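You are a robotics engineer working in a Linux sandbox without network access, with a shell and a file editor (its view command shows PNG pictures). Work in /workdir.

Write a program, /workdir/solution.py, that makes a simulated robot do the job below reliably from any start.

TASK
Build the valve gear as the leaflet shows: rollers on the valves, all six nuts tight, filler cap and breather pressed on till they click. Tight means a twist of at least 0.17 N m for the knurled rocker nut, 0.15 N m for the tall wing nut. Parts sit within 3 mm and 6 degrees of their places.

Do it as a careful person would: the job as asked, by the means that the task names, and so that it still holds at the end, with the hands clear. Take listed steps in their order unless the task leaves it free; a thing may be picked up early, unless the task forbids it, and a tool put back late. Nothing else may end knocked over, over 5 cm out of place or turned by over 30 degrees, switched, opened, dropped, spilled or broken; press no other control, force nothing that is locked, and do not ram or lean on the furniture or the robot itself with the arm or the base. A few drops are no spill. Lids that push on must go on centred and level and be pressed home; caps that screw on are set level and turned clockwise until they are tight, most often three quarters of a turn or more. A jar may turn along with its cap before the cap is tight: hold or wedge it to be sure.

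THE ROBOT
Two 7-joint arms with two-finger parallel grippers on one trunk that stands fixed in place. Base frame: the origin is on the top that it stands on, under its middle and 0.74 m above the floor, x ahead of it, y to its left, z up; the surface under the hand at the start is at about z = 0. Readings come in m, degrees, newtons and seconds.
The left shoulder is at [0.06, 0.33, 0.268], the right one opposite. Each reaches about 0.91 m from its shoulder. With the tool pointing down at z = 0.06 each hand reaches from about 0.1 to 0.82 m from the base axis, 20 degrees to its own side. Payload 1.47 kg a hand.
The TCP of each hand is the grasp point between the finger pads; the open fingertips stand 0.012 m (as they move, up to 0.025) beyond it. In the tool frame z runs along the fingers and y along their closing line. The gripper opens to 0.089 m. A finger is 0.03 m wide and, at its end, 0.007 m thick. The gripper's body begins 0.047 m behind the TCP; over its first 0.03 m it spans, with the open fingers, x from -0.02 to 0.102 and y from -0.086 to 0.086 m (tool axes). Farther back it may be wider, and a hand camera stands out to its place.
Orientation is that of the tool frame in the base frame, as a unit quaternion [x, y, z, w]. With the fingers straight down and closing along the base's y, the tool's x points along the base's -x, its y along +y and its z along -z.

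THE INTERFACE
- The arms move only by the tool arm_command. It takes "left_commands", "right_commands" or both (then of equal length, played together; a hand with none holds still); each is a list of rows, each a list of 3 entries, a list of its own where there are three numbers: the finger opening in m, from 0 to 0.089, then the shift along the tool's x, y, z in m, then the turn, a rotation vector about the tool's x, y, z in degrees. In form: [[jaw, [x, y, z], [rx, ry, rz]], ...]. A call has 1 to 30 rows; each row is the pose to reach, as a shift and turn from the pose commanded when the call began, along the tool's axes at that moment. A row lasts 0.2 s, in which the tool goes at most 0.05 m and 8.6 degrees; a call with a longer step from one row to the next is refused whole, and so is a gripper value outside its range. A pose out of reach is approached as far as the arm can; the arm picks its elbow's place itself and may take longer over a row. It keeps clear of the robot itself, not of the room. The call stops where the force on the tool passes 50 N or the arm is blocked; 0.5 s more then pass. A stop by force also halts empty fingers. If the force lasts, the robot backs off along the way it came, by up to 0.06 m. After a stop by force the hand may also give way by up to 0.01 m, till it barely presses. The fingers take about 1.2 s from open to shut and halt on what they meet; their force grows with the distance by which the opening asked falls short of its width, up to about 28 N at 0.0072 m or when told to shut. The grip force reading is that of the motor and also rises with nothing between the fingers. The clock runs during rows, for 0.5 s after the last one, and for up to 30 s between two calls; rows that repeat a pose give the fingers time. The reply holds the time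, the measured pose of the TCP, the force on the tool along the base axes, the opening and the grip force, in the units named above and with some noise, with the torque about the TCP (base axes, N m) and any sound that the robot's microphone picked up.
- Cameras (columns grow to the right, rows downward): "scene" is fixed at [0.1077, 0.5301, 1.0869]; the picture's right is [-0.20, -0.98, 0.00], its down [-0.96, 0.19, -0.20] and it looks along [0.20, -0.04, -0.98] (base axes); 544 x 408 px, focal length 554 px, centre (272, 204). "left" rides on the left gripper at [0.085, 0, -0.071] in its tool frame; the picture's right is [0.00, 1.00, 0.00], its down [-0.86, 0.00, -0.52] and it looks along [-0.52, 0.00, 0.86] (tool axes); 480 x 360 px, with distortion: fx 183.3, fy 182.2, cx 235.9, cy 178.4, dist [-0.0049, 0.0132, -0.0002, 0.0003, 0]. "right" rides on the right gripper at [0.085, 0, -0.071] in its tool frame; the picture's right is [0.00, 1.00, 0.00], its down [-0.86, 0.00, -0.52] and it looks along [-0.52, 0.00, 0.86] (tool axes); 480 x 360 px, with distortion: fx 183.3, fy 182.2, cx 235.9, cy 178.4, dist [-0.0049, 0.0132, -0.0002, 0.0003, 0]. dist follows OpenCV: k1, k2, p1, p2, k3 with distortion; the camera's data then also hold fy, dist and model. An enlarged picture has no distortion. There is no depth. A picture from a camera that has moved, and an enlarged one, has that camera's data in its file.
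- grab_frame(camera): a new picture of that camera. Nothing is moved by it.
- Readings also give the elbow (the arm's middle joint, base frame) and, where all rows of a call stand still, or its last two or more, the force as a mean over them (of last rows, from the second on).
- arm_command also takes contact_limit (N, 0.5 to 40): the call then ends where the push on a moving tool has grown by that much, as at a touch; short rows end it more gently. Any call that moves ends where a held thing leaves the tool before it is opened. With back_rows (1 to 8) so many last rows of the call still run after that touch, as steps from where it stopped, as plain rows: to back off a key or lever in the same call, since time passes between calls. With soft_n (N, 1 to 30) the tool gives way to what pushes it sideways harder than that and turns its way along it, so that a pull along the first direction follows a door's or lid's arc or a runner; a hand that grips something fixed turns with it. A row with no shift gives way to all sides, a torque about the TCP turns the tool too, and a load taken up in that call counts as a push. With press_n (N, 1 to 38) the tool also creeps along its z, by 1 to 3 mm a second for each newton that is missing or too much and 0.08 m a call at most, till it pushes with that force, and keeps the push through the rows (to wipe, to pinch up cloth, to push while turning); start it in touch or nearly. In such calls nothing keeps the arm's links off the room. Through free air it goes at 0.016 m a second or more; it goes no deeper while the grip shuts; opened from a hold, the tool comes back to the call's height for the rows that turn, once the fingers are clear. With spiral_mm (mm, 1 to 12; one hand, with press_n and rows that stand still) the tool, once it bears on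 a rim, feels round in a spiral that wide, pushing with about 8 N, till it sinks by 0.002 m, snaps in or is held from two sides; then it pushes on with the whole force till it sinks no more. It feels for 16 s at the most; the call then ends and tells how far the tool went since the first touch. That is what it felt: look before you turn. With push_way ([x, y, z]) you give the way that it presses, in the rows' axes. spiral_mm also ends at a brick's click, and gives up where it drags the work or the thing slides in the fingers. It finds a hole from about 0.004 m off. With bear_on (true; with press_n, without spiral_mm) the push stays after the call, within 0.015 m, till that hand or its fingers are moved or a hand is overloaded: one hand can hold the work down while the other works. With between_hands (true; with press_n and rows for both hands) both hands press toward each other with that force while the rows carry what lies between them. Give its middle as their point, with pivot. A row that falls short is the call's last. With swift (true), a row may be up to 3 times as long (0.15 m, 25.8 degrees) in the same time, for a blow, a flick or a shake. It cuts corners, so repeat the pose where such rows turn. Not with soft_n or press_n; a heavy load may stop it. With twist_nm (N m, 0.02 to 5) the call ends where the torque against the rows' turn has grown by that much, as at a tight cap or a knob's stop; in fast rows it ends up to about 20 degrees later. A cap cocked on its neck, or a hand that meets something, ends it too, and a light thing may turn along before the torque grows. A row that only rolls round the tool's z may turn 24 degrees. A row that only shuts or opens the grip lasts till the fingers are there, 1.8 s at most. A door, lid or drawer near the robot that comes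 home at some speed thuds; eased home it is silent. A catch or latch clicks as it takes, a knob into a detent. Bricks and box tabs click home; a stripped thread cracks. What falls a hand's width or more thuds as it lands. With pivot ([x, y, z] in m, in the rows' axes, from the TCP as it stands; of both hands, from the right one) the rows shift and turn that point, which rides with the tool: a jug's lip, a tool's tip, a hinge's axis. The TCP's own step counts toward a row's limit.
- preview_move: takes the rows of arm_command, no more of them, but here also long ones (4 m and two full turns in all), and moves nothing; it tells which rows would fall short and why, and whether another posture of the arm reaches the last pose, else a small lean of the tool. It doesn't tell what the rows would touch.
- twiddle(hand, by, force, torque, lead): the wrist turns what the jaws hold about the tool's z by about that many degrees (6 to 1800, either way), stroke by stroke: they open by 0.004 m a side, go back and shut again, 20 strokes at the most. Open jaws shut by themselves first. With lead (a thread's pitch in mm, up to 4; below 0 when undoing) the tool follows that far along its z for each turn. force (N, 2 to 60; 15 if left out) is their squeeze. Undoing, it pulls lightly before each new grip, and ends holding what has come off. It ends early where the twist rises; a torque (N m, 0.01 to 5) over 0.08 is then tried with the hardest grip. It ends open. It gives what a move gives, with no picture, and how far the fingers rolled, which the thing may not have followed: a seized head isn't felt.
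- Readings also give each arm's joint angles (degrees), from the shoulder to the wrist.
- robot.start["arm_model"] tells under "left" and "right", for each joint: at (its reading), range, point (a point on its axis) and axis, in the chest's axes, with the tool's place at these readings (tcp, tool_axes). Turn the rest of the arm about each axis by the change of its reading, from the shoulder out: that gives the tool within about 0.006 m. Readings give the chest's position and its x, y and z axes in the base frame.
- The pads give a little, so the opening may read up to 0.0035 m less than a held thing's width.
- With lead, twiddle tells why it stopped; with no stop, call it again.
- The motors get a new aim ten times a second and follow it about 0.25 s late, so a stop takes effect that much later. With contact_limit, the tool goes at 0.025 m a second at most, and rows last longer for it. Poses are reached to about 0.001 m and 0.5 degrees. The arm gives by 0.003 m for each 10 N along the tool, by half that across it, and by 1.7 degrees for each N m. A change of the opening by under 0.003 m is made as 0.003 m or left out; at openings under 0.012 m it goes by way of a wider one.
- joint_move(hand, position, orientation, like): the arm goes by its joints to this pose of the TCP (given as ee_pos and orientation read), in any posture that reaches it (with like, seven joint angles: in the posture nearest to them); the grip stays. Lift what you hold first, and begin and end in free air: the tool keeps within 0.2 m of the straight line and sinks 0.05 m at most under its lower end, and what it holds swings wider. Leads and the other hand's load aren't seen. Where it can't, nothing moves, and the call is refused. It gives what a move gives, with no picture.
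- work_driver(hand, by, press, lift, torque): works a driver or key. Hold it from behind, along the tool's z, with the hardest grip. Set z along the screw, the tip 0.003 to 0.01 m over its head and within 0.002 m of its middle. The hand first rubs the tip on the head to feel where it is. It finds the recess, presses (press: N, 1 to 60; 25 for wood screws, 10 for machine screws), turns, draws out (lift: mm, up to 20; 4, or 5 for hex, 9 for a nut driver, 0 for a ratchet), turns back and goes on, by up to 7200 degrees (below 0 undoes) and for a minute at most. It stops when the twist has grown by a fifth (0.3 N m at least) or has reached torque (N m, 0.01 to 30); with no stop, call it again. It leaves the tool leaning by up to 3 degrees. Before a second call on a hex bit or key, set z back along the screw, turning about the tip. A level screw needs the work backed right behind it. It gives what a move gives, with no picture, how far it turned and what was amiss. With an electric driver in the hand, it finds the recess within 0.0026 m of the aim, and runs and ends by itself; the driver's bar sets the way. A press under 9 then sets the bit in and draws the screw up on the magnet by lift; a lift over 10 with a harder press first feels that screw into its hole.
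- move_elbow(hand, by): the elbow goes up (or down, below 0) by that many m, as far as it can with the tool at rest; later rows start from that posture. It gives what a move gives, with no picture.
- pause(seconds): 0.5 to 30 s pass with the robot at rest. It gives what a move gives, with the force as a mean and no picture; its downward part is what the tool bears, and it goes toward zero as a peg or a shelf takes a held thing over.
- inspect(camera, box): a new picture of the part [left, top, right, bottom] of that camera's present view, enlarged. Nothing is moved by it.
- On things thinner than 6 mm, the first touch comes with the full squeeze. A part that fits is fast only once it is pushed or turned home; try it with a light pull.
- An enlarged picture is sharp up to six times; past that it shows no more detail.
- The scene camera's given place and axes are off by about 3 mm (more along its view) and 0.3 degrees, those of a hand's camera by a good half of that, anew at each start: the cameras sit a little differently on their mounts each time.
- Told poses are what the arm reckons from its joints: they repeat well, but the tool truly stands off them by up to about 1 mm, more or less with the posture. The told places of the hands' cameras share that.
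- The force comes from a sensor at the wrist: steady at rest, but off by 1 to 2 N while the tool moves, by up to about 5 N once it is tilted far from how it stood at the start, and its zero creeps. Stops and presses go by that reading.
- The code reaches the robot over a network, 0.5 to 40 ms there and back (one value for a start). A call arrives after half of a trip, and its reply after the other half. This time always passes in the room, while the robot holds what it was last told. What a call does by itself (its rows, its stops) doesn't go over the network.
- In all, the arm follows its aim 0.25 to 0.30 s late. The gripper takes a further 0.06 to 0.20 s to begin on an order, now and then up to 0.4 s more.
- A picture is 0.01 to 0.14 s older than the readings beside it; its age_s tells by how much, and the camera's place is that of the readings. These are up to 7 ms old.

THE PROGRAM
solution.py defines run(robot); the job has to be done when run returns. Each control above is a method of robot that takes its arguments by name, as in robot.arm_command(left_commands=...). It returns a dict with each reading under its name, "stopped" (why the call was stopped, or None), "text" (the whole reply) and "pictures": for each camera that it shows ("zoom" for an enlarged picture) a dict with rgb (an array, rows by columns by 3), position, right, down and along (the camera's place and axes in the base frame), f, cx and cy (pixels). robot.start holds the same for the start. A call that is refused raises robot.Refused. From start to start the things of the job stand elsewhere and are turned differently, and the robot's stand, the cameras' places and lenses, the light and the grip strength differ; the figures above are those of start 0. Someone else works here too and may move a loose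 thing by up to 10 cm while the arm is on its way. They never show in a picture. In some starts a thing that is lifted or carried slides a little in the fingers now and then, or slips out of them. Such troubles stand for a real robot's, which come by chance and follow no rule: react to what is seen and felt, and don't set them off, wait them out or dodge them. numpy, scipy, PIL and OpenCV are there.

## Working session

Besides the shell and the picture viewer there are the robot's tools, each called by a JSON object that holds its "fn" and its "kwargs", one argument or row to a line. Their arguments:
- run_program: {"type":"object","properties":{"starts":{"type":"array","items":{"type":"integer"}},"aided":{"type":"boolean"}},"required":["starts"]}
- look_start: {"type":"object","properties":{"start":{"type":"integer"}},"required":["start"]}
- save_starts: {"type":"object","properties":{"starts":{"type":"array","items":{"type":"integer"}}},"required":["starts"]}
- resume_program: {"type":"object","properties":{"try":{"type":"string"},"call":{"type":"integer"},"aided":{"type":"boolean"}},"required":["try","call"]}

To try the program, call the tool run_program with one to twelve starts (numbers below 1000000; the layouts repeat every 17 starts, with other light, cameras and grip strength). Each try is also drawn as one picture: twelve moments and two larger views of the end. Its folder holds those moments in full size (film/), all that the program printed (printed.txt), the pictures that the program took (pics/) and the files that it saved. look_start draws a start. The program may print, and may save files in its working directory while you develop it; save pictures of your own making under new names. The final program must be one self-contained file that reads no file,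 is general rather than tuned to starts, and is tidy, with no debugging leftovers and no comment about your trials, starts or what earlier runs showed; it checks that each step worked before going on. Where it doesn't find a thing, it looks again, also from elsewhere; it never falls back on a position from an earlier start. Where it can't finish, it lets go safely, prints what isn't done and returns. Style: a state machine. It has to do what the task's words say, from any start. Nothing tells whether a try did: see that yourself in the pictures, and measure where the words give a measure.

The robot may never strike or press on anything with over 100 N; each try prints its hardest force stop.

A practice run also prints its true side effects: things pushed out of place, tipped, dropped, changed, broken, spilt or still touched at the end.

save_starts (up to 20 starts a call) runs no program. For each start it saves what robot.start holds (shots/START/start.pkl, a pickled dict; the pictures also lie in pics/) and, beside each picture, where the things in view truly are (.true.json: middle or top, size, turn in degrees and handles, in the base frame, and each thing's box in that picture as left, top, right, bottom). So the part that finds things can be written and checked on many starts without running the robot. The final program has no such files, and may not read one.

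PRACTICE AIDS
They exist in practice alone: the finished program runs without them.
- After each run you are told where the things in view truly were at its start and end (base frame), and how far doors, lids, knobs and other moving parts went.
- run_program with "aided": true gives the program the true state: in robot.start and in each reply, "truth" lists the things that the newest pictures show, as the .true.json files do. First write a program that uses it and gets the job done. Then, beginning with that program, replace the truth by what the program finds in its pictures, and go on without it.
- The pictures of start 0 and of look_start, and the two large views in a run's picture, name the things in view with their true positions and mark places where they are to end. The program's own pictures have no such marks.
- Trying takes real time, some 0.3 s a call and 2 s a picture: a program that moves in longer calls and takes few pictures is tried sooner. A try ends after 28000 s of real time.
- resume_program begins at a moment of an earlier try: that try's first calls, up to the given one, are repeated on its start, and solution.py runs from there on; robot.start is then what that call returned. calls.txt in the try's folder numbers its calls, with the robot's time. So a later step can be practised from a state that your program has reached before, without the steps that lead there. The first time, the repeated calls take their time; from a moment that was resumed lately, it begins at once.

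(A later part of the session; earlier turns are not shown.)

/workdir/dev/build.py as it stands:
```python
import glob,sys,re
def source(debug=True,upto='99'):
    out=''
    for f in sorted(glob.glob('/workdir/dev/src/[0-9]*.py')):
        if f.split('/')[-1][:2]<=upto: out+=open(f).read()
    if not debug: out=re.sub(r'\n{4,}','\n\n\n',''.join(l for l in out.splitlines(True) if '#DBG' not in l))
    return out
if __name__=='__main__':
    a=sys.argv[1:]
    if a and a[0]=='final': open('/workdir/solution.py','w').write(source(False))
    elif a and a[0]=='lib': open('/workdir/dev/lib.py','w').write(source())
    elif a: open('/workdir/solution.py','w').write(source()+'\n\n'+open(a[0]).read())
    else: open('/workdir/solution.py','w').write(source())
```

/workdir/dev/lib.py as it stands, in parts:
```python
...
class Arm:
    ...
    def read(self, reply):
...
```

```bash
cd /workdir; for d in runs/047_*; do echo "$d: $(grep -v '^Setback' $d/printed.txt | tr '\n' '|' | cut -c1-200)"; done; python3 dev/ends.py 047; grep -n "def fasten" -A125 dev/src/70_job.py | grep -v DBG
```

```text
runs/047_start167: 
runs/047_start168: 
runs/047_start169: 
runs/047_start170: 
runs/047_start171: 
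runs/047_start172: 
runs/047_start173: 
runs/047_start174: 
runs/047_start175: 
runs/047_start176: 
478:    def fasten(self):
479-        """Makes the part fast or just lets it go; one that has to fall the last bit is then measured anew."""
480-        getattr(self, self.kind.fastening or ("slip_out" if self.kind.fall else "leave"))()
481-        if self.kind.fall:
482-            self.part.T, self.setbacks = shift(z=-self.kind.fall / 2) @ self.part.T, self.setbacks + 1
483-            return State.CHOOSE
484-        return State.CHECK
485-
486-    def leave(self):
487-        self.let_go(self.stance.opening)
488-
489-    def slip_out(self):
490-        """Lets the gasket fall. The inner finger has no room beside the rockers, so it leans out before it rises."""
491-        arm, opening = self.arm, self.stance.opening
492-        arm.load = None
493-        arm.jaw(opening)
494-        tips = carry(arm.aim, (0, 0, fingertip(opening) - 0.005))
495-        along = self.seat[:3, 1] * np.sign(carry(inverse(self.seat), tips)[0])
496-        arm.feel(pose(tips) @ turn(along, 10) @ pose(-tips) @ arm.aim, 10)
498-        self.back_out(opening, 0.03)
499-
500-    def twiddle(self):
501-        """Runs a knurled nut down its stud till it is tight, setting the hand to the nut's height now and then."""
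502-        arm, part, bottom = self.arm, self.part, self.seat[2, 3]
503-        arm.load, height, grip = None, min(part.T[2, 3] - bottom, NUT_THREAD), self.kind.grips[0]
504-        above_nut = (grip.middle[2] - grip.depth) * MM + fingertip(grip.width * MM)
505-        for _ in range(12):
506-            reply = arm.call("twiddle", hand=arm.side, by=540, lead=NUT_PITCH / MM, torque=self.kind.torque + 0.05)
508-            height = max(0.0, height - NUT_PITCH * reply["fingers rolled"] / 360)
509-            part.T = pose((*part.T[:2, 3], bottom + height), part.T[:3, :3])
510-            part.is_fast = "torque asked for" in (reply["stopped"] or "")
511-            if reply["stopped"]:
512-                break
513-            arm.go(shift(z=part.T[2, 3] + above_nut - arm.T[2, 3]) @ arm.aim, arm.width)
514-        self.let_go(max(self.stance.opening, arm.width))
515-        if not part.is_fast:
516-            raise Trouble(f"the {part.kind.name} is not tight yet: {reply['stopped']}")
517-
518-    def strokes(self):
519-        """Screws a wing nut down by half turns, taking the fingers off and back in between, till it is tight."""
520-        arm, part, axis = self.arm, self.part, self.arm.aim
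521-        arm.load = None
522-        for _ in range(30):
523-            gone = wrap(spin_of(inverse(axis) @ arm.aim)[2] - 90) + 90
524-            if gone > 150:
525-                axis, gone = shift(z=-WING_PITCH / 2) @ axis, gone - 180
526-                arm.jaw(0.02)
527-                arm.rows([(0.02, (0, 0, -0.02), (0, 0, 0))] * 2)
528-                if arm.T[2, 3] < axis[2, 3] + 0.015:
529-                    break
530-                arm.rows([(0.02, (0, 0, 0), (0, 0, -19.9 * k)) for k in range(1, 10)])
531-                arm.go(axis @ turn(Z, gone))
532-                arm.jaw(0.0)
533-            if arm.width < 0.003:
534-                break
535-            turns = np.linspace(0, min(180 - gone, 179.5), 10)[1:]
536-            reply = arm.rows([(0.0, (0, 0, WING_PITCH * a / 360), (0, 0, a)) for a in turns], twist_nm=0.1)
538-            part.is_fast = bool(reply["stopped"]) and self.nip_up()
539-            part.T = arm.T @ arm.hold
540-            if part.is_fast:
541-                break
542-        self.let_go(0.02)
543-        if not part.is_fast:
544-            raise Trouble(f"the {part.kind.name} does not get tight")
545-
546-    def nip_up(self):
547-        """Turns on in small steps; tells whether the twist at rest has passed that of a tight nut."""
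548-        arm = self.arm
549-        for _ in range(10):
550-            arm.rows([(0.0, (0, 0, 0), (0, 0, min(k, 3))) for k in range(1, 7)])
553-            if arm.torque[2] > self.kind.torque + 0.06:
554-                return True
555-        return False
556-
557-    def press(self):
558-        """Presses the part on till it clicks: in the fingers and, if that does not do, with their shut tips."""
559-        arm, part = self.arm, self.part
560-        part.is_fast = self.clicks(15, 20, 25)
561-        part.T = pose((*part.T[:2, 3], self.seat[2, 3]), part.T[:3, :3])
562-        self.let_go(self.stance.opening, 0.04)
563-        if part.is_fast:
564-            return
565-        tips = pose(carry(part.T, (0, 0, part.shape.cloud[:, 2].max() + fingertip(0.0))), arm.aim[:3, :3])
566-        arm.jaw(0.0)
567-        arm.go(shift(z=0.016) @ tips)
568-        arm.feel(shift(z=-0.004) @ tips, 4)
569-        part.is_fast = arm.T[2, 3] < tips[2, 3] + 0.007 and self.clicks(25, 31, 37)
570-        arm.go(shift(z=0.04) @ arm.aim, step=0.015)
571-        if not part.is_fast:
572-            raise Trouble(f"the {part.kind.name} does not click")
573-
574-    def clicks(self, *forces):
575-        """Presses down ever harder, till the click is heard; tells whether it was."""
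576-        for force in forces:
577-            if "snap" not in self.arm.sounds:
578-                self.arm.push(force)
580-        return "snap" in self.arm.sounds
581-
582-    def check(self):
583-        """Looks whether the part, now let go, sits in its place; if that is not plain, also from other sides."""
584-        arm, part, kind = self.arm, self.part, self.kind
585-        seat, others = nearest_likeness(kind, self.seat, part.T), self.bench.solids(part)
586-        part.T, pictures = seat, [arm.picture(corners(part.shape, seat), 0.02)]
587-        while True:
588-            slack = (1.5, 1.5, 1, 1, 1, 4) if len(pictures) == 1 else (3, 3, 3, 3, 3, 6)
589-            fit = Fit.of(pictures, part.shape, seat, stiffness(slack), others)
591-            if fit.edges > kind.plain + (0.1, 0.0, -0.05)[len(pictures) - 1] and sits(kind, fit.T, seat):
592-                return self.next_step()
593-            if len(pictures) == 3:
594-                raise Trouble(f"the {kind.name} does not sit in its place")
595-            eyes = [picture.eye for picture in pictures]
596-            pictures.append(arm.look(corners(part.shape, seat), 0.17 + part.shape.reach, 0.015, eyes, at=part))
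597-
598-    def next_step(self):
599-        self.part.fitted, self.part, self.setbacks = True, None, 0
600-        self.steps.pop(0)
601-        return State.CHOOSE
602-
603-    # -- when a step has failed
```

View /workdir/v/ends.png

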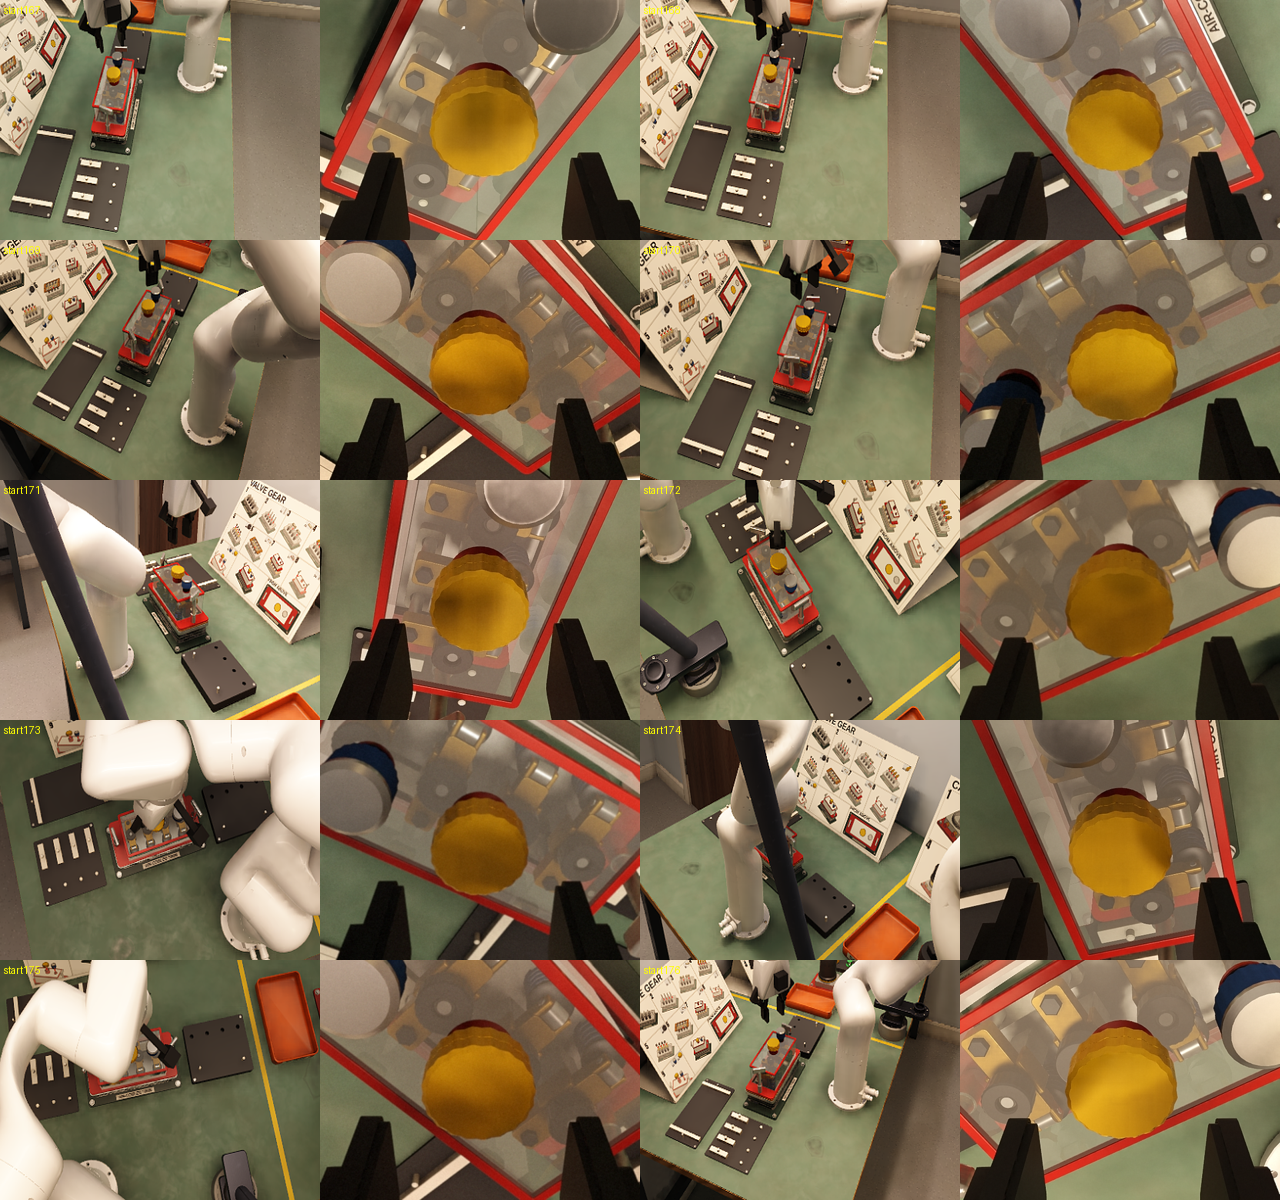

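```bash
cd /workdir; for s in 170 172 175; do echo "== $s"; grep -n "twiddle" runs/047_start$s/calls.txt | cut -c1-230; done; head -3 runs/047_start170/calls.txt | cut -c1-300
```

```text
== 170
361:361 619.9 s twiddle
363:363 658.9 s twiddle
365:365 698.8 s twiddle
367:367 737.4 s twiddle
369:369 751.2 s twiddle
397:397 825.4 s twiddle
399:399 865.0 s twiddle
401:401 904.5 s twiddle
403:403 946.2 s twiddle
405:405 959.7 s twiddle
433:433 1032.5 s twiddle
435:435 1071.4 s twiddle
437:437 1110.4 s twiddle
439:439 1149.9 s twiddle
441:441 1176.2 s twiddle
459:459 1216.6 s twiddle
486:486 1282.7 s twiddle
488:488 1321.8 s twiddle
490:490 1361.0 s twiddle
492:492 1400.0 s twiddle
494:494 1413.0 s twiddle
== 172
356:356 607.0 s twiddle
358:358 647.0 s twiddle
360:360 686.3 s twiddle
362:362 726.5 s twiddle
364:364 739.2 s twiddle
391:391 811.9 s twiddle
393:393 851.5 s twiddle
395:395 891.4 s twiddle
397:397 930.4 s twiddle
399:399 958.5 s twiddle
417:417 996.3 s twiddle
499:499 1155.1 s twiddle
501:501 1194.4 s twiddle
503:503 1233.4 s twiddle
505:505 1271.7 s twiddle
507:507 1293.0 s twiddle
556:556 1394.3 s twiddle
558:558 1434.2 s twiddle
560:560 1473.4 s twiddle
562:562 1512.4 s twiddle
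564:564 1525.0 s twiddle
== 175
452:452 766.4 s twiddle
454:454 806.2 s twiddle
456:456 845.2 s twiddle
458:458 884.4 s twiddle
460:460 907.2 s twiddle
498:498 995.7 s twiddle
500:500 1035.0 s twiddle
502:502 1074.5 s twiddle
504:504 1114.0 s twiddle
506:506 1135.6 s twiddle
547:547 1230.3 s twiddle
549:549 1269.8 s twiddle
551:551 1309.3 s twiddle
553:553 1367.1 s twiddle
555:555 1412.4 s twiddle
577:577 1456.4 s twiddle
603:603 1532.4 s twiddle
605:605 1571.0 s twiddle
607:607 1609.7 s twiddle
609:609 1648.8 s twiddle
611:611 1662.1 s twiddle
1 2.9 s joint_move
2 6.0 s joint_move
3 8.2 s joint_move
```

```bash
cd /workdir; sed -n 385,477p dev/src/70_job.py | grep -v DBG; sed -n 603,680p dev/src/70_job.py | grep -v DBG
```

```text
    def lay_down(self):
        """Lays the part on a free spot, to take it better from there."""
        arm, part = self.arm, self.arm.load
        found = at_rest(arm, self.seat if part.kind is self.kind else None, self.in_way_of)
        if not found:
            raise Trouble(f"there is no place to lay the {part.kind.name}")
        self.bench.failed_tools.append(found.T)
        arm.travel(shift(z=0.04) @ found.T, [found.T])
        arm.feel(shift(z=-0.002) @ found.T, 3, 0.003)
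        self.bench.failed_tools.pop()
        part.T, part.moves = self.bench.levelled(part.shape, part.T), part.moves + 1
        self.setbacks += 1
        self.back_out(found.opening, 0.036)
        return State.CHOOSE

    # -- fitting a part

    def fit(self):
        """Lines the part up over its seat by sight and lowers it until it bears."""
        arm, bench, part, kind = self.arm, self.bench, self.part, self.kind
        if self.retries:
            self.measure_hold()
        self.stance = at_seat(arm, kind, self.seat, inverse(arm.hold), arm.held_width, Relief(bench.solids(part)), 3 * MM)
        if not self.stance:
            return State.LAY_DOWN
        path = seat_path(kind, self.stance.T)
        arm.travel(path[0], path[1:])
        seat, arm.sounds = self.seat, ""
        for attempt in range(1 if kind.fall else 2):
            seat = self.line_up(seat, has_missed=attempt > 0)
            arm.feel(shift(z=kind.fall or -0.002) @ seat @ inverse(arm.hold), 6)
            if self.is_threaded(seat) if kind.fall else self.goes_in(seat):
                return State.FASTEN
            arm.go(shift(z=max(0.004, seat[2, 3] + kind.entry + 0.006 - part.T[2, 3])) @ arm.aim, step=0.01)
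        raise Trouble(f"the {kind.name} does not go home")

    def goes_in(self, seat):
        """Whether the part is in its hole or on its stud; where it bears on the rim, feels round for the way in.
        A nut that has strayed far on the way has gone down beside its stud."""
        kind, wiggle = self.kind, np.linspace(0.5, 2.5, 25) * np.sin(np.linspace(0, 6 * np.pi, 25))
        lined_up, wanted = self.arm.T, seat[2, 3] + (min(kind.entry - 0.002, 0.011) if kind.fastening else 0.002)
        if kind is RODS and not self.taps_in(seat):
            return False
        for options in [{"spiral_mm": 3}] + ([] if kind.is_round else [{"turns": wiggle}]):
            if self.part.T[2, 3] > wanted - 0.002 * (kind is NUTS):  # a nut that hangs on its stud's tip may fall off
                self.arm.push(6, **options)
        has_strayed = kind.torque > 0 and span(self.arm.T[:2, 3], lined_up[:2, 3]) > 0.003
        return seat[2, 3] - 0.005 < self.part.T[2, 3] < wanted and not has_strayed

    def taps_in(self, seat):
        """Whether a rod gets past the rim of its hole. It is lifted from try to try: dragging would turn it in the pads."""
        arm, below_rim = self.arm, seat[2, 3] + self.kind.entry - 0.008
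        home = shift(z=-0.002) @ seat @ inverse(arm.hold)
        for heading in (0, 180, 90, 270):
            if self.part.T[2, 3] > below_rim:
                tool = pose(spin(Z * (yaw_of(home) + heading)) @ X * 2 * MM) @ home
                arm.go(shift(z=0.006) @ arm.aim)
                arm.go(raised(tool, arm.aim[2, 3]))
                arm.feel(tool, 4)
        return self.part.T[2, 3] < below_rim

    def is_threaded(self, seat):
        """Whether both holes of the gasket are on their studs. It gives way in the pads, so only a look tells."""
        self.measure_hold()
        return carry(self.part.T, np.outer(END_STUDS, Y) * MM)[:, 2].max() < seat[2, 3] + self.kind.entry - 0.0035

    def line_up(self, seat, has_missed):
        """Brings the part just above its seat, measuring both in one picture; gives the seat as seen from there."""
        arm, bench, part, kind = self.arm, self.bench, self.part, self.kind
        over = shift(z=kind.entry + 0.005)
        for _ in range(4):
            seat = nearest_likeness(kind, seat, part.T)
            tool = over @ seat @ inverse(arm.hold)
            arm.go(pose((*tool[:2, 3], max(tool[2, 3], arm.T[2, 3])), tool[:3, :3]), step=0.02)
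            if arm.off(tool) > 0.003 and arm.feel(tool, 4, 0.004):
                arm.go(shift(z=0.01) @ arm.aim)
            picture = self.measure_hold(0.04, has_missed)
            if not self.to_seat:
                raise Trouble(f"the {kind.name} has turned in the fingers")
            head = Fit.of([picture], HEAD, bench.station, stiffness((1.5, 1.5, 0.5, 0.15, 0.15, 0.2)), bench.solids(HEAD))
            seat = nearest_likeness(kind, head.T @ self.steps[0][1], part.T)
            error = np.abs(corners(part.shape, over @ seat) - corners(part.shape, part.T))[:, :2].max()
            if error < 0.003:
                arm.go(over @ seat @ inverse(arm.hold))
                return seat
        raise Trouble(f"the {kind.name} cannot be lined up")

    # -- when a step has failed

    def recover(self):
        """Goes on with the part if it is still in the fingers; else takes the hand away and looks for the part."""
        arm, bench, part = self.arm, self.bench, self.arm.load
        if bench.station is None:
            return State.GET_READY
        if part:
            arm.jaw(0.0)
        if part and arm.width > 0.002:
            self.retries += 1
            if arm.T[2, 3] < 0.2 and arm.feel(shift(z=0.04) @ arm.aim, 12, 0.004):
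                self.let_go(min(arm.width + 0.008, WIDEST))
                return State.CHOOSE
            is_sound = arm.width > arm.held_width - 0.0055
            return State.FIT if is_sound and self.to_seat and self.retries % 3 == 1 else State.LAY_DOWN
        arm.load = None
        if part:
            seats = [nearest_likeness(part.kind, self.seat, part.T)] if part.kind is self.kind else []
            self.lose(part, self.origin, *seats)
        elif self.part in bench.parts:
            self.part.setbacks += 0.5
            if self.part.setbacks > 2.5 and not self.part.stands and not self.part.is_fast:
                bench.forget(self.part)
        if arm.T[2, 3] < 0.2:
            if not part and arm.opening < 0.001 < arm.width:
                arm.jaw(min(arm.width + 0.008, WIDEST))
            clear = arm.aim @ shift(z=-0.04)
            if arm.feel(clear, 10, 0.005):
                arm.feel(clear, 25, 0.005)
        return State.IDENTIFY if part else State.CHOOSE

    def lose(self, part, *catches):
        """Notes where a part that has left the fingers is to be looked for: first where it may have dropped straight in."""
        self.bench.parts.remove(part)
        self.bench.mirages, self.lost_at, self.part = [], part.centre * (1, 1, 0), None
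        for T in catches:
            if span(T[:2, 3], part.T[:2, 3]) < 0.04:
                self.bench.note(Part(part.kind, T, 1.0))

    def finish(self):
        """Puts down whatever is still in the fingers and takes the hand clear of the work."""
        arm = self.arm
        if arm.load:
            with suppress(Trouble):
                self.lay_down()
        if arm.load:
            with suppress(Trouble):
                arm.feel(shift(z=-arm.aim[2, 3]) @ arm.aim, 4, 0.005)
            self.let_go(min(arm.width + 0.012, WIDEST))
        arm.go(raised(arm.aim, 0.25))
        return None


def run(robot):
    Job(robot).run()
```

```bash
cd /workdir; grep -n "^NUTS = " -A4 dev/src/30_tables.py; grep -n "NUT_PITCH\b.*=\|NUT_THREAD.*=" dev/src/*.py | head; grep -n "^NUT = " -A4 dev/src/*.py;  grep -n "^ROCKER = " -A8 dev/src/*.py; grep -n "def fingertip" -A5 dev/src/*.py; 
# durations of the last twiddle of each nut in all final runs
python3 - <<'E'
import glob,collections
for b in ('039','041','043','047'):
    out=[]
    for d in sorted(glob.glob(f'/workdir/runs/{b}_*')):
        L=[l.split() for l in open(d+'/calls.txt')]
        seq=[];cur=[]
        last=-9
        for i,l in enumerate(L):
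            if l[3]=='twiddle':
                if i-last>2 and cur: seq.append(cur);cur=[]
                cur.append(float(l[1])-float(L[i-1][1])); last=i
        seq.append(cur)
        out.append(d[-3:]+':'+','.join(f'{len(c)}/{c[-1]:.0f}' for c in seq if c))
    print(b,'  '.join(out))
E
grep -h "twiddle" runs/042_start136/trace.txt | head -6 | cut -c1-420
```

```text
133:NUTS = Kind("knurled nut", NUT, "black", places(0, VALVES, 94), 0.013,
134-            [Grip((0, 0, 9.5), 22, ALL_ROUND, 3.5), Grip((0, 0, 7.4), 14.8, ACROSS_Z, 7, 1)],
135-            ANY_WAY, (20, 40), is_round=True, fastening="twiddle", torque=0.17)
136-GASKETS = Kind("gasket", GASKET, "cork", places(0, [0], 50), 0.025,
137-               [Grip((x, 0, 2), 8.2, ACROSS_X, 3) for x in (-42.9, 42.9)], [UPRIGHT], (8, 20), EITHER_WAY,
dev/src/30_tables.py:9:NUT_PITCH, NUT_THREAD, WING_PITCH = 1.25 * MM, 8 * MM, 1.0 * MM
dev/src/70_job.py:506:            reply = arm.call("twiddle", hand=arm.side, by=540, lead=NUT_PITCH / MM, torque=self.kind.torque + 0.05)
dev/src/30_tables.py:21:NUT = Shape([drum(0, 0, 22, (4, 14.8), "black"), drum(0, 0, 13.5, (0, 4), "black")],
dev/src/30_tables.py-22-            [(0, 0, 14.8, 9.3, 1), (0, 0, 0, 9, -1)], 1.2)
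dev/src/30_tables.py-23-GASKET = Shape([*(block((s * 38.8, s * 47), (-76, 76), (0, 4), "cork") for s in (-1, 1)),
dev/src/30_tables.py-24-                *(block((-47, 47), (s * 76, s * 106), (0, 4), "cork") for s in (-1, 1))],
dev/src/30_tables.py-25-               [(0, y, z, 7, side) for y in END_STUDS for z, side in ((0, -1), (4, 1))], 2.5)
dev/src/30_tables.py:15:ROCKER = Shape([block((-21, 30.5), (-7.5, 7.5), (6.2, 16), "gold", 2.5),
dev/src/30_tables.py-16-                *(block((-9.5, 9.5), (s * 7.5, s * 10.2), (0, 16), "gold") for s in (-1, 1)),
dev/src/30_tables.py-17-                *(block((-29.5, -21), (s * 4.5, s * 7.5), (6.8, 15.3), "gold") for s in (-1, 1)),
dev/src/30_tables.py-18-                moved(shift(-25 * MM, 0, 11 * MM) @ turn(X, 90), drum(0, 0, 10, (-4.3, 4.3), "steel")),
dev/src/30_tables.py-19-                drum(25, 0, 8.2, (16, 19), "black")],
dev/src/30_tables.py-20-               [(0, 0, 16, 8.6, 1), (0, 0, 6.2, 8.6, -1)])
dev/src/30_tables.py-21-NUT = Shape([drum(0, 0, 22, (4, 14.8), "black"), drum(0, 0, 13.5, (0, 4), "black")],
dev/src/30_tables.py-22-            [(0, 0, 14.8, 9.3, 1), (0, 0, 0, 9, -1)], 1.2)
dev/src/30_tables.py-23-GASKET = Shape([*(block((s * 38.8, s * 47), (-76, 76), (0, 4), "cork") for s in (-1, 1)),
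dev/src/30_tables.py:161:def fingertip(opening):
dev/src/30_tables.py-162-    """How far the fingertips stand beyond the TCP."""
dev/src/30_tables.py-163-    return np.sqrt(0.055 ** 2 - (opening / 2 - 0.009) ** 2) - 0.03
dev/src/30_tables.py-164-
dev/src/30_tables.py-165-
dev/src/30_tables.py-166-def strut(a, b, width, thickness):
039 141:4/47,5/13,1/52,4/24,5/33  142:5/13,5/21,5/12,5/35  143:5/12,5/75,5/46,5/34  144:5/33,5/34,5/21,5/50  145:5/20,5/12,5/12,5/12  146:5/13,5/36,5/21,5/13  147:5/20,5/12,5/22,5/13  148:5/21,5/27,5/65,5/12
041 149:5/12,5/13,5/33,5/21  150:5/12,5/14,5/12,5/12  151:5/12,5/13,5/40,5/12  152:5/33,1/56,4/23,5/37,5/21  153:5/12,5/12,5/26,5/48  154:5/33,5/39,1/12,5/22,5/12  155:2/34,3/46,5/4,1/14,5/15,5/14  156:5/13,5/34,5/35,5/26
043 157:5/33,5/34,5/20,5/12  158:5/22,5/21,1/36,4/35,5/12  159:1/22,5/13,5/32,5/13  160:5/12,5/21,5/28,5/34  161:5/33,5/12,5/34,5/12  162:5/21,5/13,5/13,5/22  163:5/34,5/33,5/13,5/12  164:5/12,5/21,5/21,1/37,4/45  165:5/20,5/21,5/50,1/13,5/28  166:5/35,5/33,5/21,5/13
047 167:5/21,5/21,5/12,5/21  168:5/13,5/12,5/12,5/12  169:5/12,5/21,5/13,5/22  170:5/13,5/12,5/25,1/12,5/12  171:5/12,5/15,5/50,5/20  172:5/12,5/27,1/11,5/20,5/12  173:5/21,5/33,5/12,5/12  174:5/12,5/22,5/21,5/12  175:5/22,5/21,5/44,1/12,5/12  176:5/22,5/21,5/12,5/20
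```

```bash
cd /workdir; grep -l "force on the tool passed" runs/*/printed.txt | tr '\n' ' '; echo; grep -h "not tight yet" runs/0[34]*/printed.txt | cut -c1-130 | sort | uniq -c; python3 - <<'E'
import glob
for b in ('043','047'):
  for d in sorted(glob.glob(f'/workdir/runs/{b}_*')):
    L=[l.split() for l in open(d+'/calls.txt')]
    last=-9; out=[]
    for i,l in enumerate(L):
        if l[3]=='twiddle':
            if i-last>2:
                j=i-1; ds=[]
                while L[j][3]=='arm_command' and len(ds)<7: ds.append(float(L[j][1])-float(L[j-1][1])); j-=1
                out.append(f'[{i+1}] '+' '.join(f'{x:.0f}' for x in ds[::-1]))
            last=i
    print(d[-3:],' | '.join(out))
E
```

```text
runs/047_start170/printed.txt runs/047_start172/printed.txt 
      2 Setback in FASTEN: the knurled nut is not tight yet: the arm has no room for the strokes
      2 Setback in FASTEN: the knurled nut is not tight yet: the force on the tool passed its limit at 50 N (the readings are from after t
      3 Setback in FASTEN: the knurled nut is not tight yet: the grip shut on nothing
      1 Setback in FASTEN: the knurled nut is not tight yet: the wrist has no room to roll
157 [394] 1 2 | [493] 1 2 | [528] 1 2 | [587] 1 2
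158 [513] 1 2 | [561] 1 2 | [605] 1 2 | [628] 1 2 2 1 | [659] 1 2
159 [446] 1 2 | [485] 1 2 | [516] 1 2 | [561] 1 2
160 [585] 1 2 | [636] 1 2 | [669] 1 2 | [744] 1 2
161 [397] 1 2 | [460] 1 2 5 | [503] 1 2 | [545] 1 2
162 [408] 1 2 | [447] 1 2 | [485] 1 2 | [522] 1 2
163 [358] 1 2 | [391] 1 2 | [424] 1 2 | [469] 1 2
164 [409] 1 3 | [484] 1 2 | [532] 1 2 | [578] 1 2 | [604] 1 2 2 2
165 [355] 1 2 | [394] 1 2 | [444] 1 2 | [474] 1 2 2 2 | [510] 1 2
166 [352] 1 2 | [385] 1 2 | [420] 1 2 | [453] 1 2
167 [395] 1 2 5 | [429] 1 2 5 | [463] 1 2 4 | [505] 1 2
168 [353] 1 2 | [394] 1 2 6 | [429] 1 2 | [464] 1 2
169 [370] 1 2 6 | [417] 1 2 | [500] 1 2 | [557] 1 2
170 [361] 1 2 5 | [397] 1 2 5 | [433] 1 2 5 | [459] 1 2 2 2 | [486] 1 2
171 [354] 1 2 | [390] 1 2 | [454] 1 2 5 | [494] 1 2
172 [356] 1 2 | [391] 1 2 6 | [417] 1 2 2 2 | [499] 1 2 | [556] 1 2
173 [403] 1 2 | [438] 1 2 | [476] 1 2 5 | [511] 1 2
174 [469] 1 2 | [522] 1 2 | [596] 1 2 | [662] 1 2
175 [452] 1 2 | [498] 1 2 | [547] 1 2 | [577] 1 2 2 2 | [603] 1 2 9
176 [401] 1 2 | [430] 1 2 | [459] 1 2 | [493] 1 2 5
```

```bash
cd /workdir; ls -d runs/04[0245]_* | tr '\n' ' '; echo; grep -n "twiddle" runs/040_start141/log.txt | head -8 | cut -c1-330; grep -n "twiddle" runs/040_start141/trace.txt | head -3 | cut -c1-700; sed -n 497,516p dev/src/70_job.py | grep DBG; sed -n 402,432p dev/src/70_job.py | grep DBG; grep -n "def push" -A16 dev/src/*.py | cut -d- -f3- ; grep -n "def call" -A32 dev/src/50_arm.py
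```

```text
runs/040_start141 runs/040_start142 runs/040_start143 runs/040_start144 runs/040_start145 runs/040_start146 runs/040_start147 runs/040_start148 runs/042_start136 runs/042_start137 runs/042_start138 runs/042_start139 runs/042_start140 runs/042_start141 runs/042_start142 runs/042_start143 runs/042_start144 runs/042_start146 runs/045_start162 
        say('  leant', show(arm.T), arm.force, arm.width, arm.reply['stopped'])  #DBG
            say('  twiddle', show(arm.T), f'{((arm.T @ arm.hold)[2, 3] - self.seat[2, 3]) / MM:.1f}', reply.get('fingers rolled'), reply['stopped'], arm.sounds, arm.width)  #DBG
            say(f'  lowered to {(part.T[2, 3] - seat[2, 3]) / MM:.1f}', arm.force, arm.reply['left_torque'], (arm.reply['stopped'] or '')[:40])  #DBG
dev/src/55_moves.py:112:    def push(self, force, turns=(0,) * 5, **options):
        """Presses straight down, standing still or turning about the vertical."""
        down = -self.T[2, :3]
        return self.rows([(self.opening, (0, 0, 0), a * down) for a in turns], press_n=force, push_way=down.tolist(),
                         **options)

    def body(self, opening=None):
        """The gripper and its load in the tool frame."""
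        solids = gripper(round(max(self.width, opening or 0) / MM))
        return solids + self.load.shape.solids.at(self.hold) if self.load else solids

    def is_clear(self, poses, body, obstacles):
        """Whether the hand keeps off all things on this way; over its two ends it may pass closer."""
        ends = [(T[:2, 3], min(obstacles.gap(body.at(T)) - MM, 0.005)) for T in (poses[0], poses[-1])]
        return all(obstacles.gap(body.at(T)) >= min([0.015] + [gap + 0.15 * span(T[:2, 3], at) for at, gap in ends])
                   for T in poses[1:-1])
```

```bash
cd /workdir; for d in runs/036_start133 runs/035_start125 runs/031_start101 runs/030_start93 runs/040_start141 runs/042_start136; do ls $d | tr '\n' ' '; echo; done; grep -l "twiddle" runs/*/log.txt | tail -30 | tr '\n' ' '; f=$(grep -l "twiddle" runs/*/log.txt | tail -1); grep -B3 -A6 -m1 "  twiddle" $f | cut -c1-260; grep -n "class Arm" -A75 dev/src/50_arm.py | grep -v DBG | sed -n 12,75p
```

```text
calls.txt film film.png pics printed.txt solution.py 
calls.txt film film.png pics printed.txt solution.py 
calls.txt film film.png log.txt pics pictures.txt printed.txt solution.py states.pkl trace.txt 
calls.txt film film.png log.txt pics pictures.txt printed.txt solution.py states.pkl trace.txt 
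calls.txt film film.png log.txt pics pictures.txt printed.txt solution.py states.pkl trace.txt 
calls.txt film film.png log.txt pics pictures.txt printed.txt solution.py states.pkl trace.txt 
runs/033_start113/log.txt runs/033_start114/log.txt runs/033_start115/log.txt runs/033_start116/log.txt runs/037_start129/log.txt runs/037_start130/log.txt runs/037_start132/log.txt runs/037_start134/log.txt runs/037_start135/log.txt runs/037_start137/log.txt runs/037_start138/log.txt runs/037_start140/log.txt runs/039_start141/log.txt runs/039_start142/log.txt runs/039_start143/log.txt runs/039_start144/log.txt runs/039_start145/log.txt runs/039_start146/log.txt runs/039_start147/log.txt runs/039_start148/log.txt runs/042_start136/log.txt runs/042_start137/log.txt runs/042_start138/log.txt runs/042_start139/log.txt runs/042_start140/log.txt runs/042_start141/log.txt runs/042_start142/log.txt runs/042_start143/log.txt runs/042_start144/log.txt runs/042_start146/log.txt   head <(289.3,492.4,-0.2) yaw -0.0 tilt 0.1 m473 e0.62 t0.76> [ 0.2 -0.  -0.4] error 1.2
  lowered to 7.3 [ 0.1 -0.3  0.8] [0.04, 0.02, 0.0] stopped in row 9 (left hand): the force 
2073 cpu460 FASTEN 2 knurled nut
  twiddle (290.0,432.1,131.3) yaw -134.8 tilt 1.0v 6.2 540.0 None  0.0345
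  twiddle (290.0,432.2,128.5) yaw -135.1 tilt 1.5v 3.4 540.0 None  0.0345
  twiddle (290.4,432.6,126.9) yaw -135.7 tilt 1.9v 1.8 540.0 None  0.0345
  twiddle (290.4,432.2,124.7) yaw -135.6 tilt 2.0v -0.4 540.0 None  0.0345
  twiddle (290.6,432.4,125.7) yaw -145.2 tilt 1.7v 0.6 1.0 the twist at the wrist rose to the torque asked for  0.0345
2240 cpu460 CHECK 2 knurled nut
  check [1343] <(289.2,432.3,94.1) yaw 29.9 tilt 0.7 m95 e0.69 t0.92> [-0.  -0.1 -0. ] [ 0.8  0.6 -0.6] yaw -159 tilt 0/0.1
```

```bash
cd /workdir; cat > /tmp/t.py <<'E'
from dv import *
import re
rows=[]
for f in sorted(glob.glob('runs/03[0-9]_*/log.txt')+glob.glob('runs/04*/log.txt')):
    L=open(f).read().split('\n'); head=None; low=[]; cur=None
    for l in L:
        m=re.match(r'  head <\(([-\d.]+),([-\d.]+),',l)
        if m: head=np.array([float(m[1]),float(m[2])]); low=[]
        m=re.match(r'  lowered to ([-\d.]+)',l)
        if m: low.append(float(m[1]))
        if 'FASTEN' in l and 'knurled nut' in l and 'cpu' in l: cur=dict(f=f[5:17],head=head,low=list(low),tw=[]); rows.append(cur)
        m=re.match(r'  twiddle \(([-\d.]+),([-\d.]+),([-\d.]+)\) yaw ([-\d.]+) tilt ([\d.]+)v ([-\d.]+) ([-\d.]+) (.*)',l)
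        if m and cur is not None: cur['tw'].append([float(m[i]) for i in range(1,8)]+[m[8]])
rows=[r for r in rows if r['tw'] and r['head'] is not None]
print(len(rows))
def off(r,t):
    d=np.array(t[:2])-r['head']; d[1]-=min((-60,-20,20,60),key=lambda y:abs(d[1]-y)); return d
first=np.array([np.linalg.norm(off(r,r['tw'][0])) for r in rows]); last=np.array([np.linalg.norm(off(r,r['tw'][-1])) for r in rows])
print('first',np.percentile(first,[10,50,90,99,100]).round(1),'last',np.percentile(last,[10,50,90,99,100]).round(1))
print('tilt first',np.percentile([r['tw'][0][4] for r in rows],[10,50,90,99,100]),'last',np.percentile([r['tw'][-1][4] for r in rows],[10,50,90,99,100]))
lows=np.array([r['low'][-1] for r in rows if r['low']]); print('low',np.histogram(lows,np.arange(4,12.1,0.5)))
tot=np.array([sum(t[6] for t in r['tw']) for r in rows if r['low']])
for a,b in ((4,7),(7,7.5),(7.5,8),(8,8.5),(8.5,9),(9,9.5),(9.5,10),(10,12)):
    s=(lows>=a)&(lows<b)
    if s.any(): print(a,b,s.sum(),np.percentile(tot[s],[0,10,50,90,100]).round())
for r in rows:
    if 'torque asked' not in r['tw'][-1][7] or np.linalg.norm(off(r,r['tw'][-1]))>2.2:
        print(r['f'],r['low'],[(off(r,t).round(1).tolist(),t[4],t[5],t[6]) for t in r['tw']][-3:],r['tw'][-1][7][:40])
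E
./py /tmp/t.py 2>&1 | cut -c1-260 | tail -40
```

```text
187
first [0.3 0.5 1.1 1.8 1.9] last [0.2 0.7 1.3 3.  8.5]
tilt first [0.2 0.5 0.8 1.1 1.2] last [0.4 1.1 1.8 2.4 2.6]
low (array([ 0,  0,  0,  2,  8, 13, 42, 45, 29,  2,  1,  5, 15, 19,  5,  1]), array([ 4. ,  4.5,  5. ,  5.5,  6. ,  6.5,  7. ,  7.5,  8. ,  8.5,  9. ,  9.5, 10. , 10.5, 11. , 11.5, 12. ]))
4 7 23 [  10.  372. 2170. 2181. 2191.]
7 7.5 42 [   1. 2160. 2170. 2180. 2219.]
7.5 8 45 [  21. 2161. 2171. 2181. 2280.]
8 8.5 29 [  20. 2161. 2170. 2187. 2222.]
8.5 9 2 [2180. 2195. 2255. 2315. 2330.]
9 9.5 1 [2342. 2342. 2342. 2342. 2342.]
9.5 10 5 [2382. 2386. 2403. 2562. 2643.]
10 12 40 [   0. 2170. 2393. 2445. 2632.]
030_start93/ [5.7] [([-0.4, -0.2], 0.4, 0.7, 540.0), ([-0.2, -0.4], 0.7, -1.5, 540.0), ([0.0, -0.3], 0.7, 2.4, 0.0)] the grip shut on nothing  0.0
031_start103 [8.0] [([0.6, -0.3], 1.1, 2.7, 540.0), ([0.2, -0.4], 1.3, 0.7, 540.0), ([-0.8, -0.8], 1.2, 9.0, 0.0)] the grip shut on nothing  0.0
031_start107 [8.0] [([1.7, -0.5], 0.3, 6.3, 263.0)] the arm has no room for the strokes  0.0
033_start110 [7.3] [([0.8, -0.4], 0.9, 2.2, 540.0), ([0.4, -0.2], 0.9, 0.2, 540.0), ([-1.4, -0.4], 0.8, 7.7, 0.0)] the grip shut on nothing  0.0
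033_start111 [7.6] [([-0.1, 0.7], 1.0, 1.5, 540.0), ([0.0, 0.3], 1.1, 0.4, 540.0), ([1.5, -8.4], 1.3, 8.5, 20.0)] the grip shut on nothing  0.0
033_start113 [6.9] [([0.7, -0.6], 1.2, 4.5, 460.0), ([1.0, -0.8], 1.5, 2.4, 361.0), ([0.7, -1.1], 1.4, 1.9, 123.0)] the arm has no room for the strokes  0.0
033_start115 [6.2] [([0.2, 0.1], 1.6, 0.7, 540.0), ([0.3, 0.2], 1.6, -0.2, 540.0), ([-1.3, -1.6], 1.9, 8.2, 10.0)] the grip shut on nothing  0.0
037_start130 [7.2] [([-0.4, 0.8], 0.7, -1.2, 540.0), ([-0.4, 0.9], 0.6, -1.8, 540.0), ([-2.1, 1.7], 0.6, 3.2, 21.0)] the twist at the wrist rose to the torqu
037_start132 [10.5] [([-0.1, -0.6], 0.6, 2.2, 540.0), ([0.4, 0.4], 0.9, -0.1, 540.0), ([1.1, -4.9], 1.7, 9.2, 50.0)] the grip shut on nothing  0.0
037_start134 [10.7] [([0.6, 0.6], 1.2, 5.0, 540.0), ([0.3, -0.9], 1.5, 0.7, 540.0), ([1.6, -1.2], 1.6, 9.1, 270.0)] the grip shut on nothing  0.0
037_start140 [6.8] [([0.1, -0.1], 0.1, 5.5, 150.0), ([0.6, -0.5], 0.7, 5.1, 84.0)] the arm has no room for the strokes  0.0
039_start141 [7.3] [([-0.6, 0.3], 0.2, 5.6, 431.0)] the arm has no room for the strokes  0.0
042_start140 [10.7] [([0.7, 1.1], 0.3, 11.3, 0.0)] the wrist has no room to roll  0.0224
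042_start142 [8.1] [([-0.3, -0.2], 1.2, 1.1, 540.0), ([-0.9, -0.3], 1.8, -0.9, 540.0), ([-2.0, -1.1], 1.1, 4.8, 30.0)] the twist at the wrist rose to the torqu
```

```bash
cd /workdir; grep -h "\"twiddle\"\|\.twiddle(" runs/*/solution.py | sed 's/^ *//' | sort | uniq -c | cut -c1-200; ls dev/*.py | tr '\n' ' '; head -c 600 runs/037_start132/trace.txt; echo; grep -n "twiddle" runs/037_start132/trace.txt | cut -c1-400 | head -30
```

```text
    167 ANY_WAY, (20, 40), is_round=True, fastening="twiddle", torque=0.17)
     42 fastening="twiddle", torque=0.17)
      2 o=robot.twiddle(hand='left',by=1800,lead=1.25,torque=0.22); L.upd(o); say('tw',o); print(L.q)
     26 reply = arm.call("twiddle", hand=arm.side, by=1800, lead=1.25, torque=self.kind.torque + 0.05)
     51 reply = arm.call("twiddle", hand=arm.side, by=1800, lead=NUT_PITCH / MM, torque=self.kind.torque + 0.05)
    132 reply = arm.call("twiddle", hand=arm.side, by=540, lead=NUT_PITCH / MM, torque=self.kind.torque + 0.05)
dev/base.py dev/build.py dev/calib0.py dev/calib1.py dev/d1.py dev/d2.py dev/d3.py dev/d4.py dev/d5.py dev/d6.py dev/d7.py dev/d8.py dev/d9.py dev/dv.py dev/e1.py dev/e2.py dev/e3.py dev/e_close.py dev/e_rivals.py dev/e_score.py dev/e_spot.py dev/ed.py dev/ends.py dev/final_034.py dev/final_035.py dev/final_041.py dev/final_043.py dev/final_047.py dev/flip.py dev/fuzz.py dev/geo.py dev/ih.py dev/kin.py dev/lib.py dev/lint.py dev/mont.py dev/reg.py dev/resume.py dev/rnd.py dev/sim.py dev/t.py dev/t1.py dev/t10.py dev/t2.py dev/t3.py dev/t4.py dev/t5.py dev/t6.py dev/t7.py dev/t8.py dev/t9.py dev/t_survey.py dev/vt.py dev/x1.py 2.9 2 r n0 joint_move [ 12.  -6.   3. 103.  -0.  83. -35.] (491.3,-218.5,354.8) yaw 49.9 tilt 0.5v w0.0888 F[0.3, -0.1, -0.1] T[0.02, 0.06, 0.0] q[12, -6, 2, 103, 0, 83, -35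] 
6.0 4 r n0 joint_move [-30. -20.   1. 115.  -0.  85.  84.] (386.6,-509.9,362.4) yaw -112.3 tilt 0.4v w0.0888 F[0.3, 0.1, -0.3] T[-0.01, 0.05, -0.01] q[-28, -20, 0, 115, 0, 85, 84] 
8.1 6 r n0 joint_move [-55. -28.   0. 122.   0.  86. 155.] (249.7,-600.3,359.3) yaw 150.0 tilt 0.2v w0.0888 F[0.3, -0.2, -0.6] T[0.03, 0.06, -0.01] q[-54, -28, 0, 122, 0, 86, 155] 
9.1 6 r n2  (249.7,-600.2,360.2) yaw 150.2 tilt 0.2v w0.0888 F
```

```bash
cd /workdir; sed -n 1,95p dev/src/55_moves.py | grep -v DBG | cut -c1-150; cat dev/t10.py | head -60; sed -n 28,62p dev/src/70_job.py | grep -v DBG
```

```text
# ---------------------------------------------------------------- moving and looking

def between(start, end, fraction):
    turned = spin(fraction * spin_of(end @ inverse(start)))
    return pose(start[:3, 3] + fraction * (end[:3, 3] - start[:3, 3]), turned @ start[:3, :3])


def line(start, end, step=0.04, degrees=7.5):
    """Tool poses from start to end, a row apart, with a gentle start and stop."""
    count = int(np.ceil(max(span(end[:3, 3], start[:3, 3]) / step, span(spin_of(end @ inverse(start))) / degrees, 1)))
    return [between(start, end, f) for f in (np.append(np.arange(count) + 0.5, count) / count if count > 1 else [1.0])]


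def raised(T, height):
    return shift(z=max(0.0, height - T[2, 3])) @ T


def swung(a, b):
    """The least rotation that takes direction a to direction b."""
    axis = np.cross(a, b)
    return pose(axes=spin(unit(axis if span(axis) > 1e-9 else np.cross(a, (0.3, 0.5, 0.8))) * angle(a, b)))


def stops_on(poses, at):
    """Where to stop next on a way through poses, the best first: as far on as the way is fairly straight."""
    gone = np.cumsum([0] + [span(a[:3, 3], b[:3, 3]) for a, b in zip(poses, poses[1:])])
    return sorted(range(len(poses) - 1, at, -2), key=lambda i: abs(gone[i] - gone[at] - 0.3))


class Arm:
    """One arm with its gripper and camera."""

    def __init__(self, robot, side, bench):
        self.robot, self.side, self.bench = robot, side, bench
        self.chain, self.mount = Chain(robot.start, side), pose()
        self.lens = robot.start["pictures"][side]
        self.load = self.hold = self.held_width = None  # the part in the fingers, its pose in the tool frame, its width
        self.sounds = ""
        self.read(robot.start)
        self.aim, self.opening = self.T, min(self.width, WIDEST)  # what was last commanded

    def read(self, reply):
        side = self.side
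        self.T = pose(reply[side + "_ee_pos"], Rotation.from_quat(reply[side + "_orientation"]).as_matrix())
        self.q = np.array(reply[side + "_joint angles"])
        self.width, self.force = reply[side + "_width"], np.array(reply[side + "_wrist_force"])
        self.reply, self.torque = reply, np.array(reply[side + "_torque"])
        self.sounds += str(reply.get("heard") or "")
        if self.load:
            self.load.T = self.T @ self.hold

    def call(self, control, aim=None, **arguments):
        """Calls a control that moves the arm, and keeps track of the commanded pose, which rows start from."""
        try:
            self.read(getattr(self.robot, control)(**arguments))
        except self.robot.Refused as refusal:
            raise Trouble(f"{control} was refused: {refusal}") from refusal
        followed = aim is not None and not self.reply["stopped"] and self.off(aim) < 0.003
        self.aim = between(aim, self.T, 0.25) if followed else self.T
        return self.reply

    def rows(self, rows, **options):
        """Plays rows of (opening, shift, turn) given in the tool's present axes."""
        opening, step, turned = rows[-1]
        commands = [[float(jaw), [float(v) for v in a], [float(v) for v in b]] for jaw, a, b in rows]
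        self.call("arm_command", self.aim @ pose(step, spin(turned)), **{self.side + "_commands": commands}, **options)
        self.opening = opening
        return self.reply

    def follow(self, poses, opening=None, **options):
        opening = self.opening if opening is None else opening
        while True:
            count = 1
            while count < min(30, len(poses)) and span(spin_of(inverse(self.aim) @ poses[count])) < 165:
                count += 1
            steps, poses = [inverse(self.aim) @ T for T in poses[:count]], poses[count:]
            reply = self.rows([(opening, step[:3, 3], spin_of(step)) for step in steps], **options)
            if reply["stopped"] or not poses or self.off(poses[0]) > 0.06:
                return reply
            poses = line(self.aim, poses[0]) + poses[1:]

    def off(self, T):
        """How far the tool is from T, a degree counting as 2 mm."""
        return max(span(self.T[:3, 3], T[:3, 3]), 2 * MM * span(spin_of(inverse(self.T) @ T)))

    def arrive(self, T):
        if self.reply["stopped"] or self.off(T) > 0.02:
            raise Trouble(f"the arm fell short by {self.off(T):.3f} m: {self.reply['stopped']}")

    def go(self, T, opening=None, step=0.04):
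        self.follow(line(self.aim, T, step) + [T], opening)
        self.arrive(T)
class DropJob(Job):
    """Does the gasket only and drops it on purpose."""
    def __init__(self, robot):
        super().__init__(robot)
        self.rng = np.random.default_rng(int(abs(np.asarray(robot.start["pictures"]["left"]["rgb"]).astype(int).sum())))
        self.drops = 0
        self.steps = [s for s in self.steps if s[0] is GASKETS]

    def fit(self):
        arm = self.arm
        if self.drops < 2:
            self.drops += 1
            mid = arm.aim.copy()
            mid[:3, 3] += self.rng.uniform(0.4, 1.0) * (self.seat[:3, 3] - self.part.T[:3, 3])
            mid[2, 3] = 0.19 + self.rng.uniform(0, 0.03)
            arm.travel(mid @ turn(Z, self.rng.uniform(-70, 70)))
            say('DROP', self.part.kind.name, show(self.part.T))
            arm.jaw(min(arm.width + 0.012, WIDEST))
            raise Trouble('dropped on purpose')
        return super().fit()


PATIENCE = 9


def run(robot):
    DropJob(robot).run()
    def __init__(self, robot):
        self.bench = Bench([Chain(robot.start, side).foot for side in ("left", "right")])
        self.arm, self.idle_arm = Arm(robot, "left", self.bench), Arm(robot, "right", self.bench)
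        self.steps = [(kind, seat) for kind in LEAFLET_ORDER for seat in kind.seats]
        self.part = self.stance = self.origin = self.lost_at = None
        self.to_seat, self.eyes = True, []  # whether the part is bound for its seat; where the bench was searched from
        self.in_way_of = []  # where the parts lie that the chosen one is moved away from
        self.searches = self.setbacks = self.retries = 0  # since a part was last found, fitted, picked

    @property
    def kind(self):
        return self.steps[0][0]

    @property
    def seat(self):
        return self.bench.station @ self.steps[0][1]

    @property
    def goal(self):
        """The chosen part's seat, or None if it is only to be moved."""
        return self.seat if self.to_seat else None

    def run(self, state=State.GET_READY):
        while state:
            try:
                state = getattr(self, state.name.lower())()
            except Exception as trouble:  # whatever goes wrong, the job has to end with the hand empty and clear
                print(f"Setback in {state.name}: {trouble}")
                self.setbacks += 1
                state = None if state is State.FINISH else State.RECOVER if self.setbacks < PATIENCE else State.FINISH
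        if self.steps:
            left = Counter(kind.name for kind, _ in self.steps)
```

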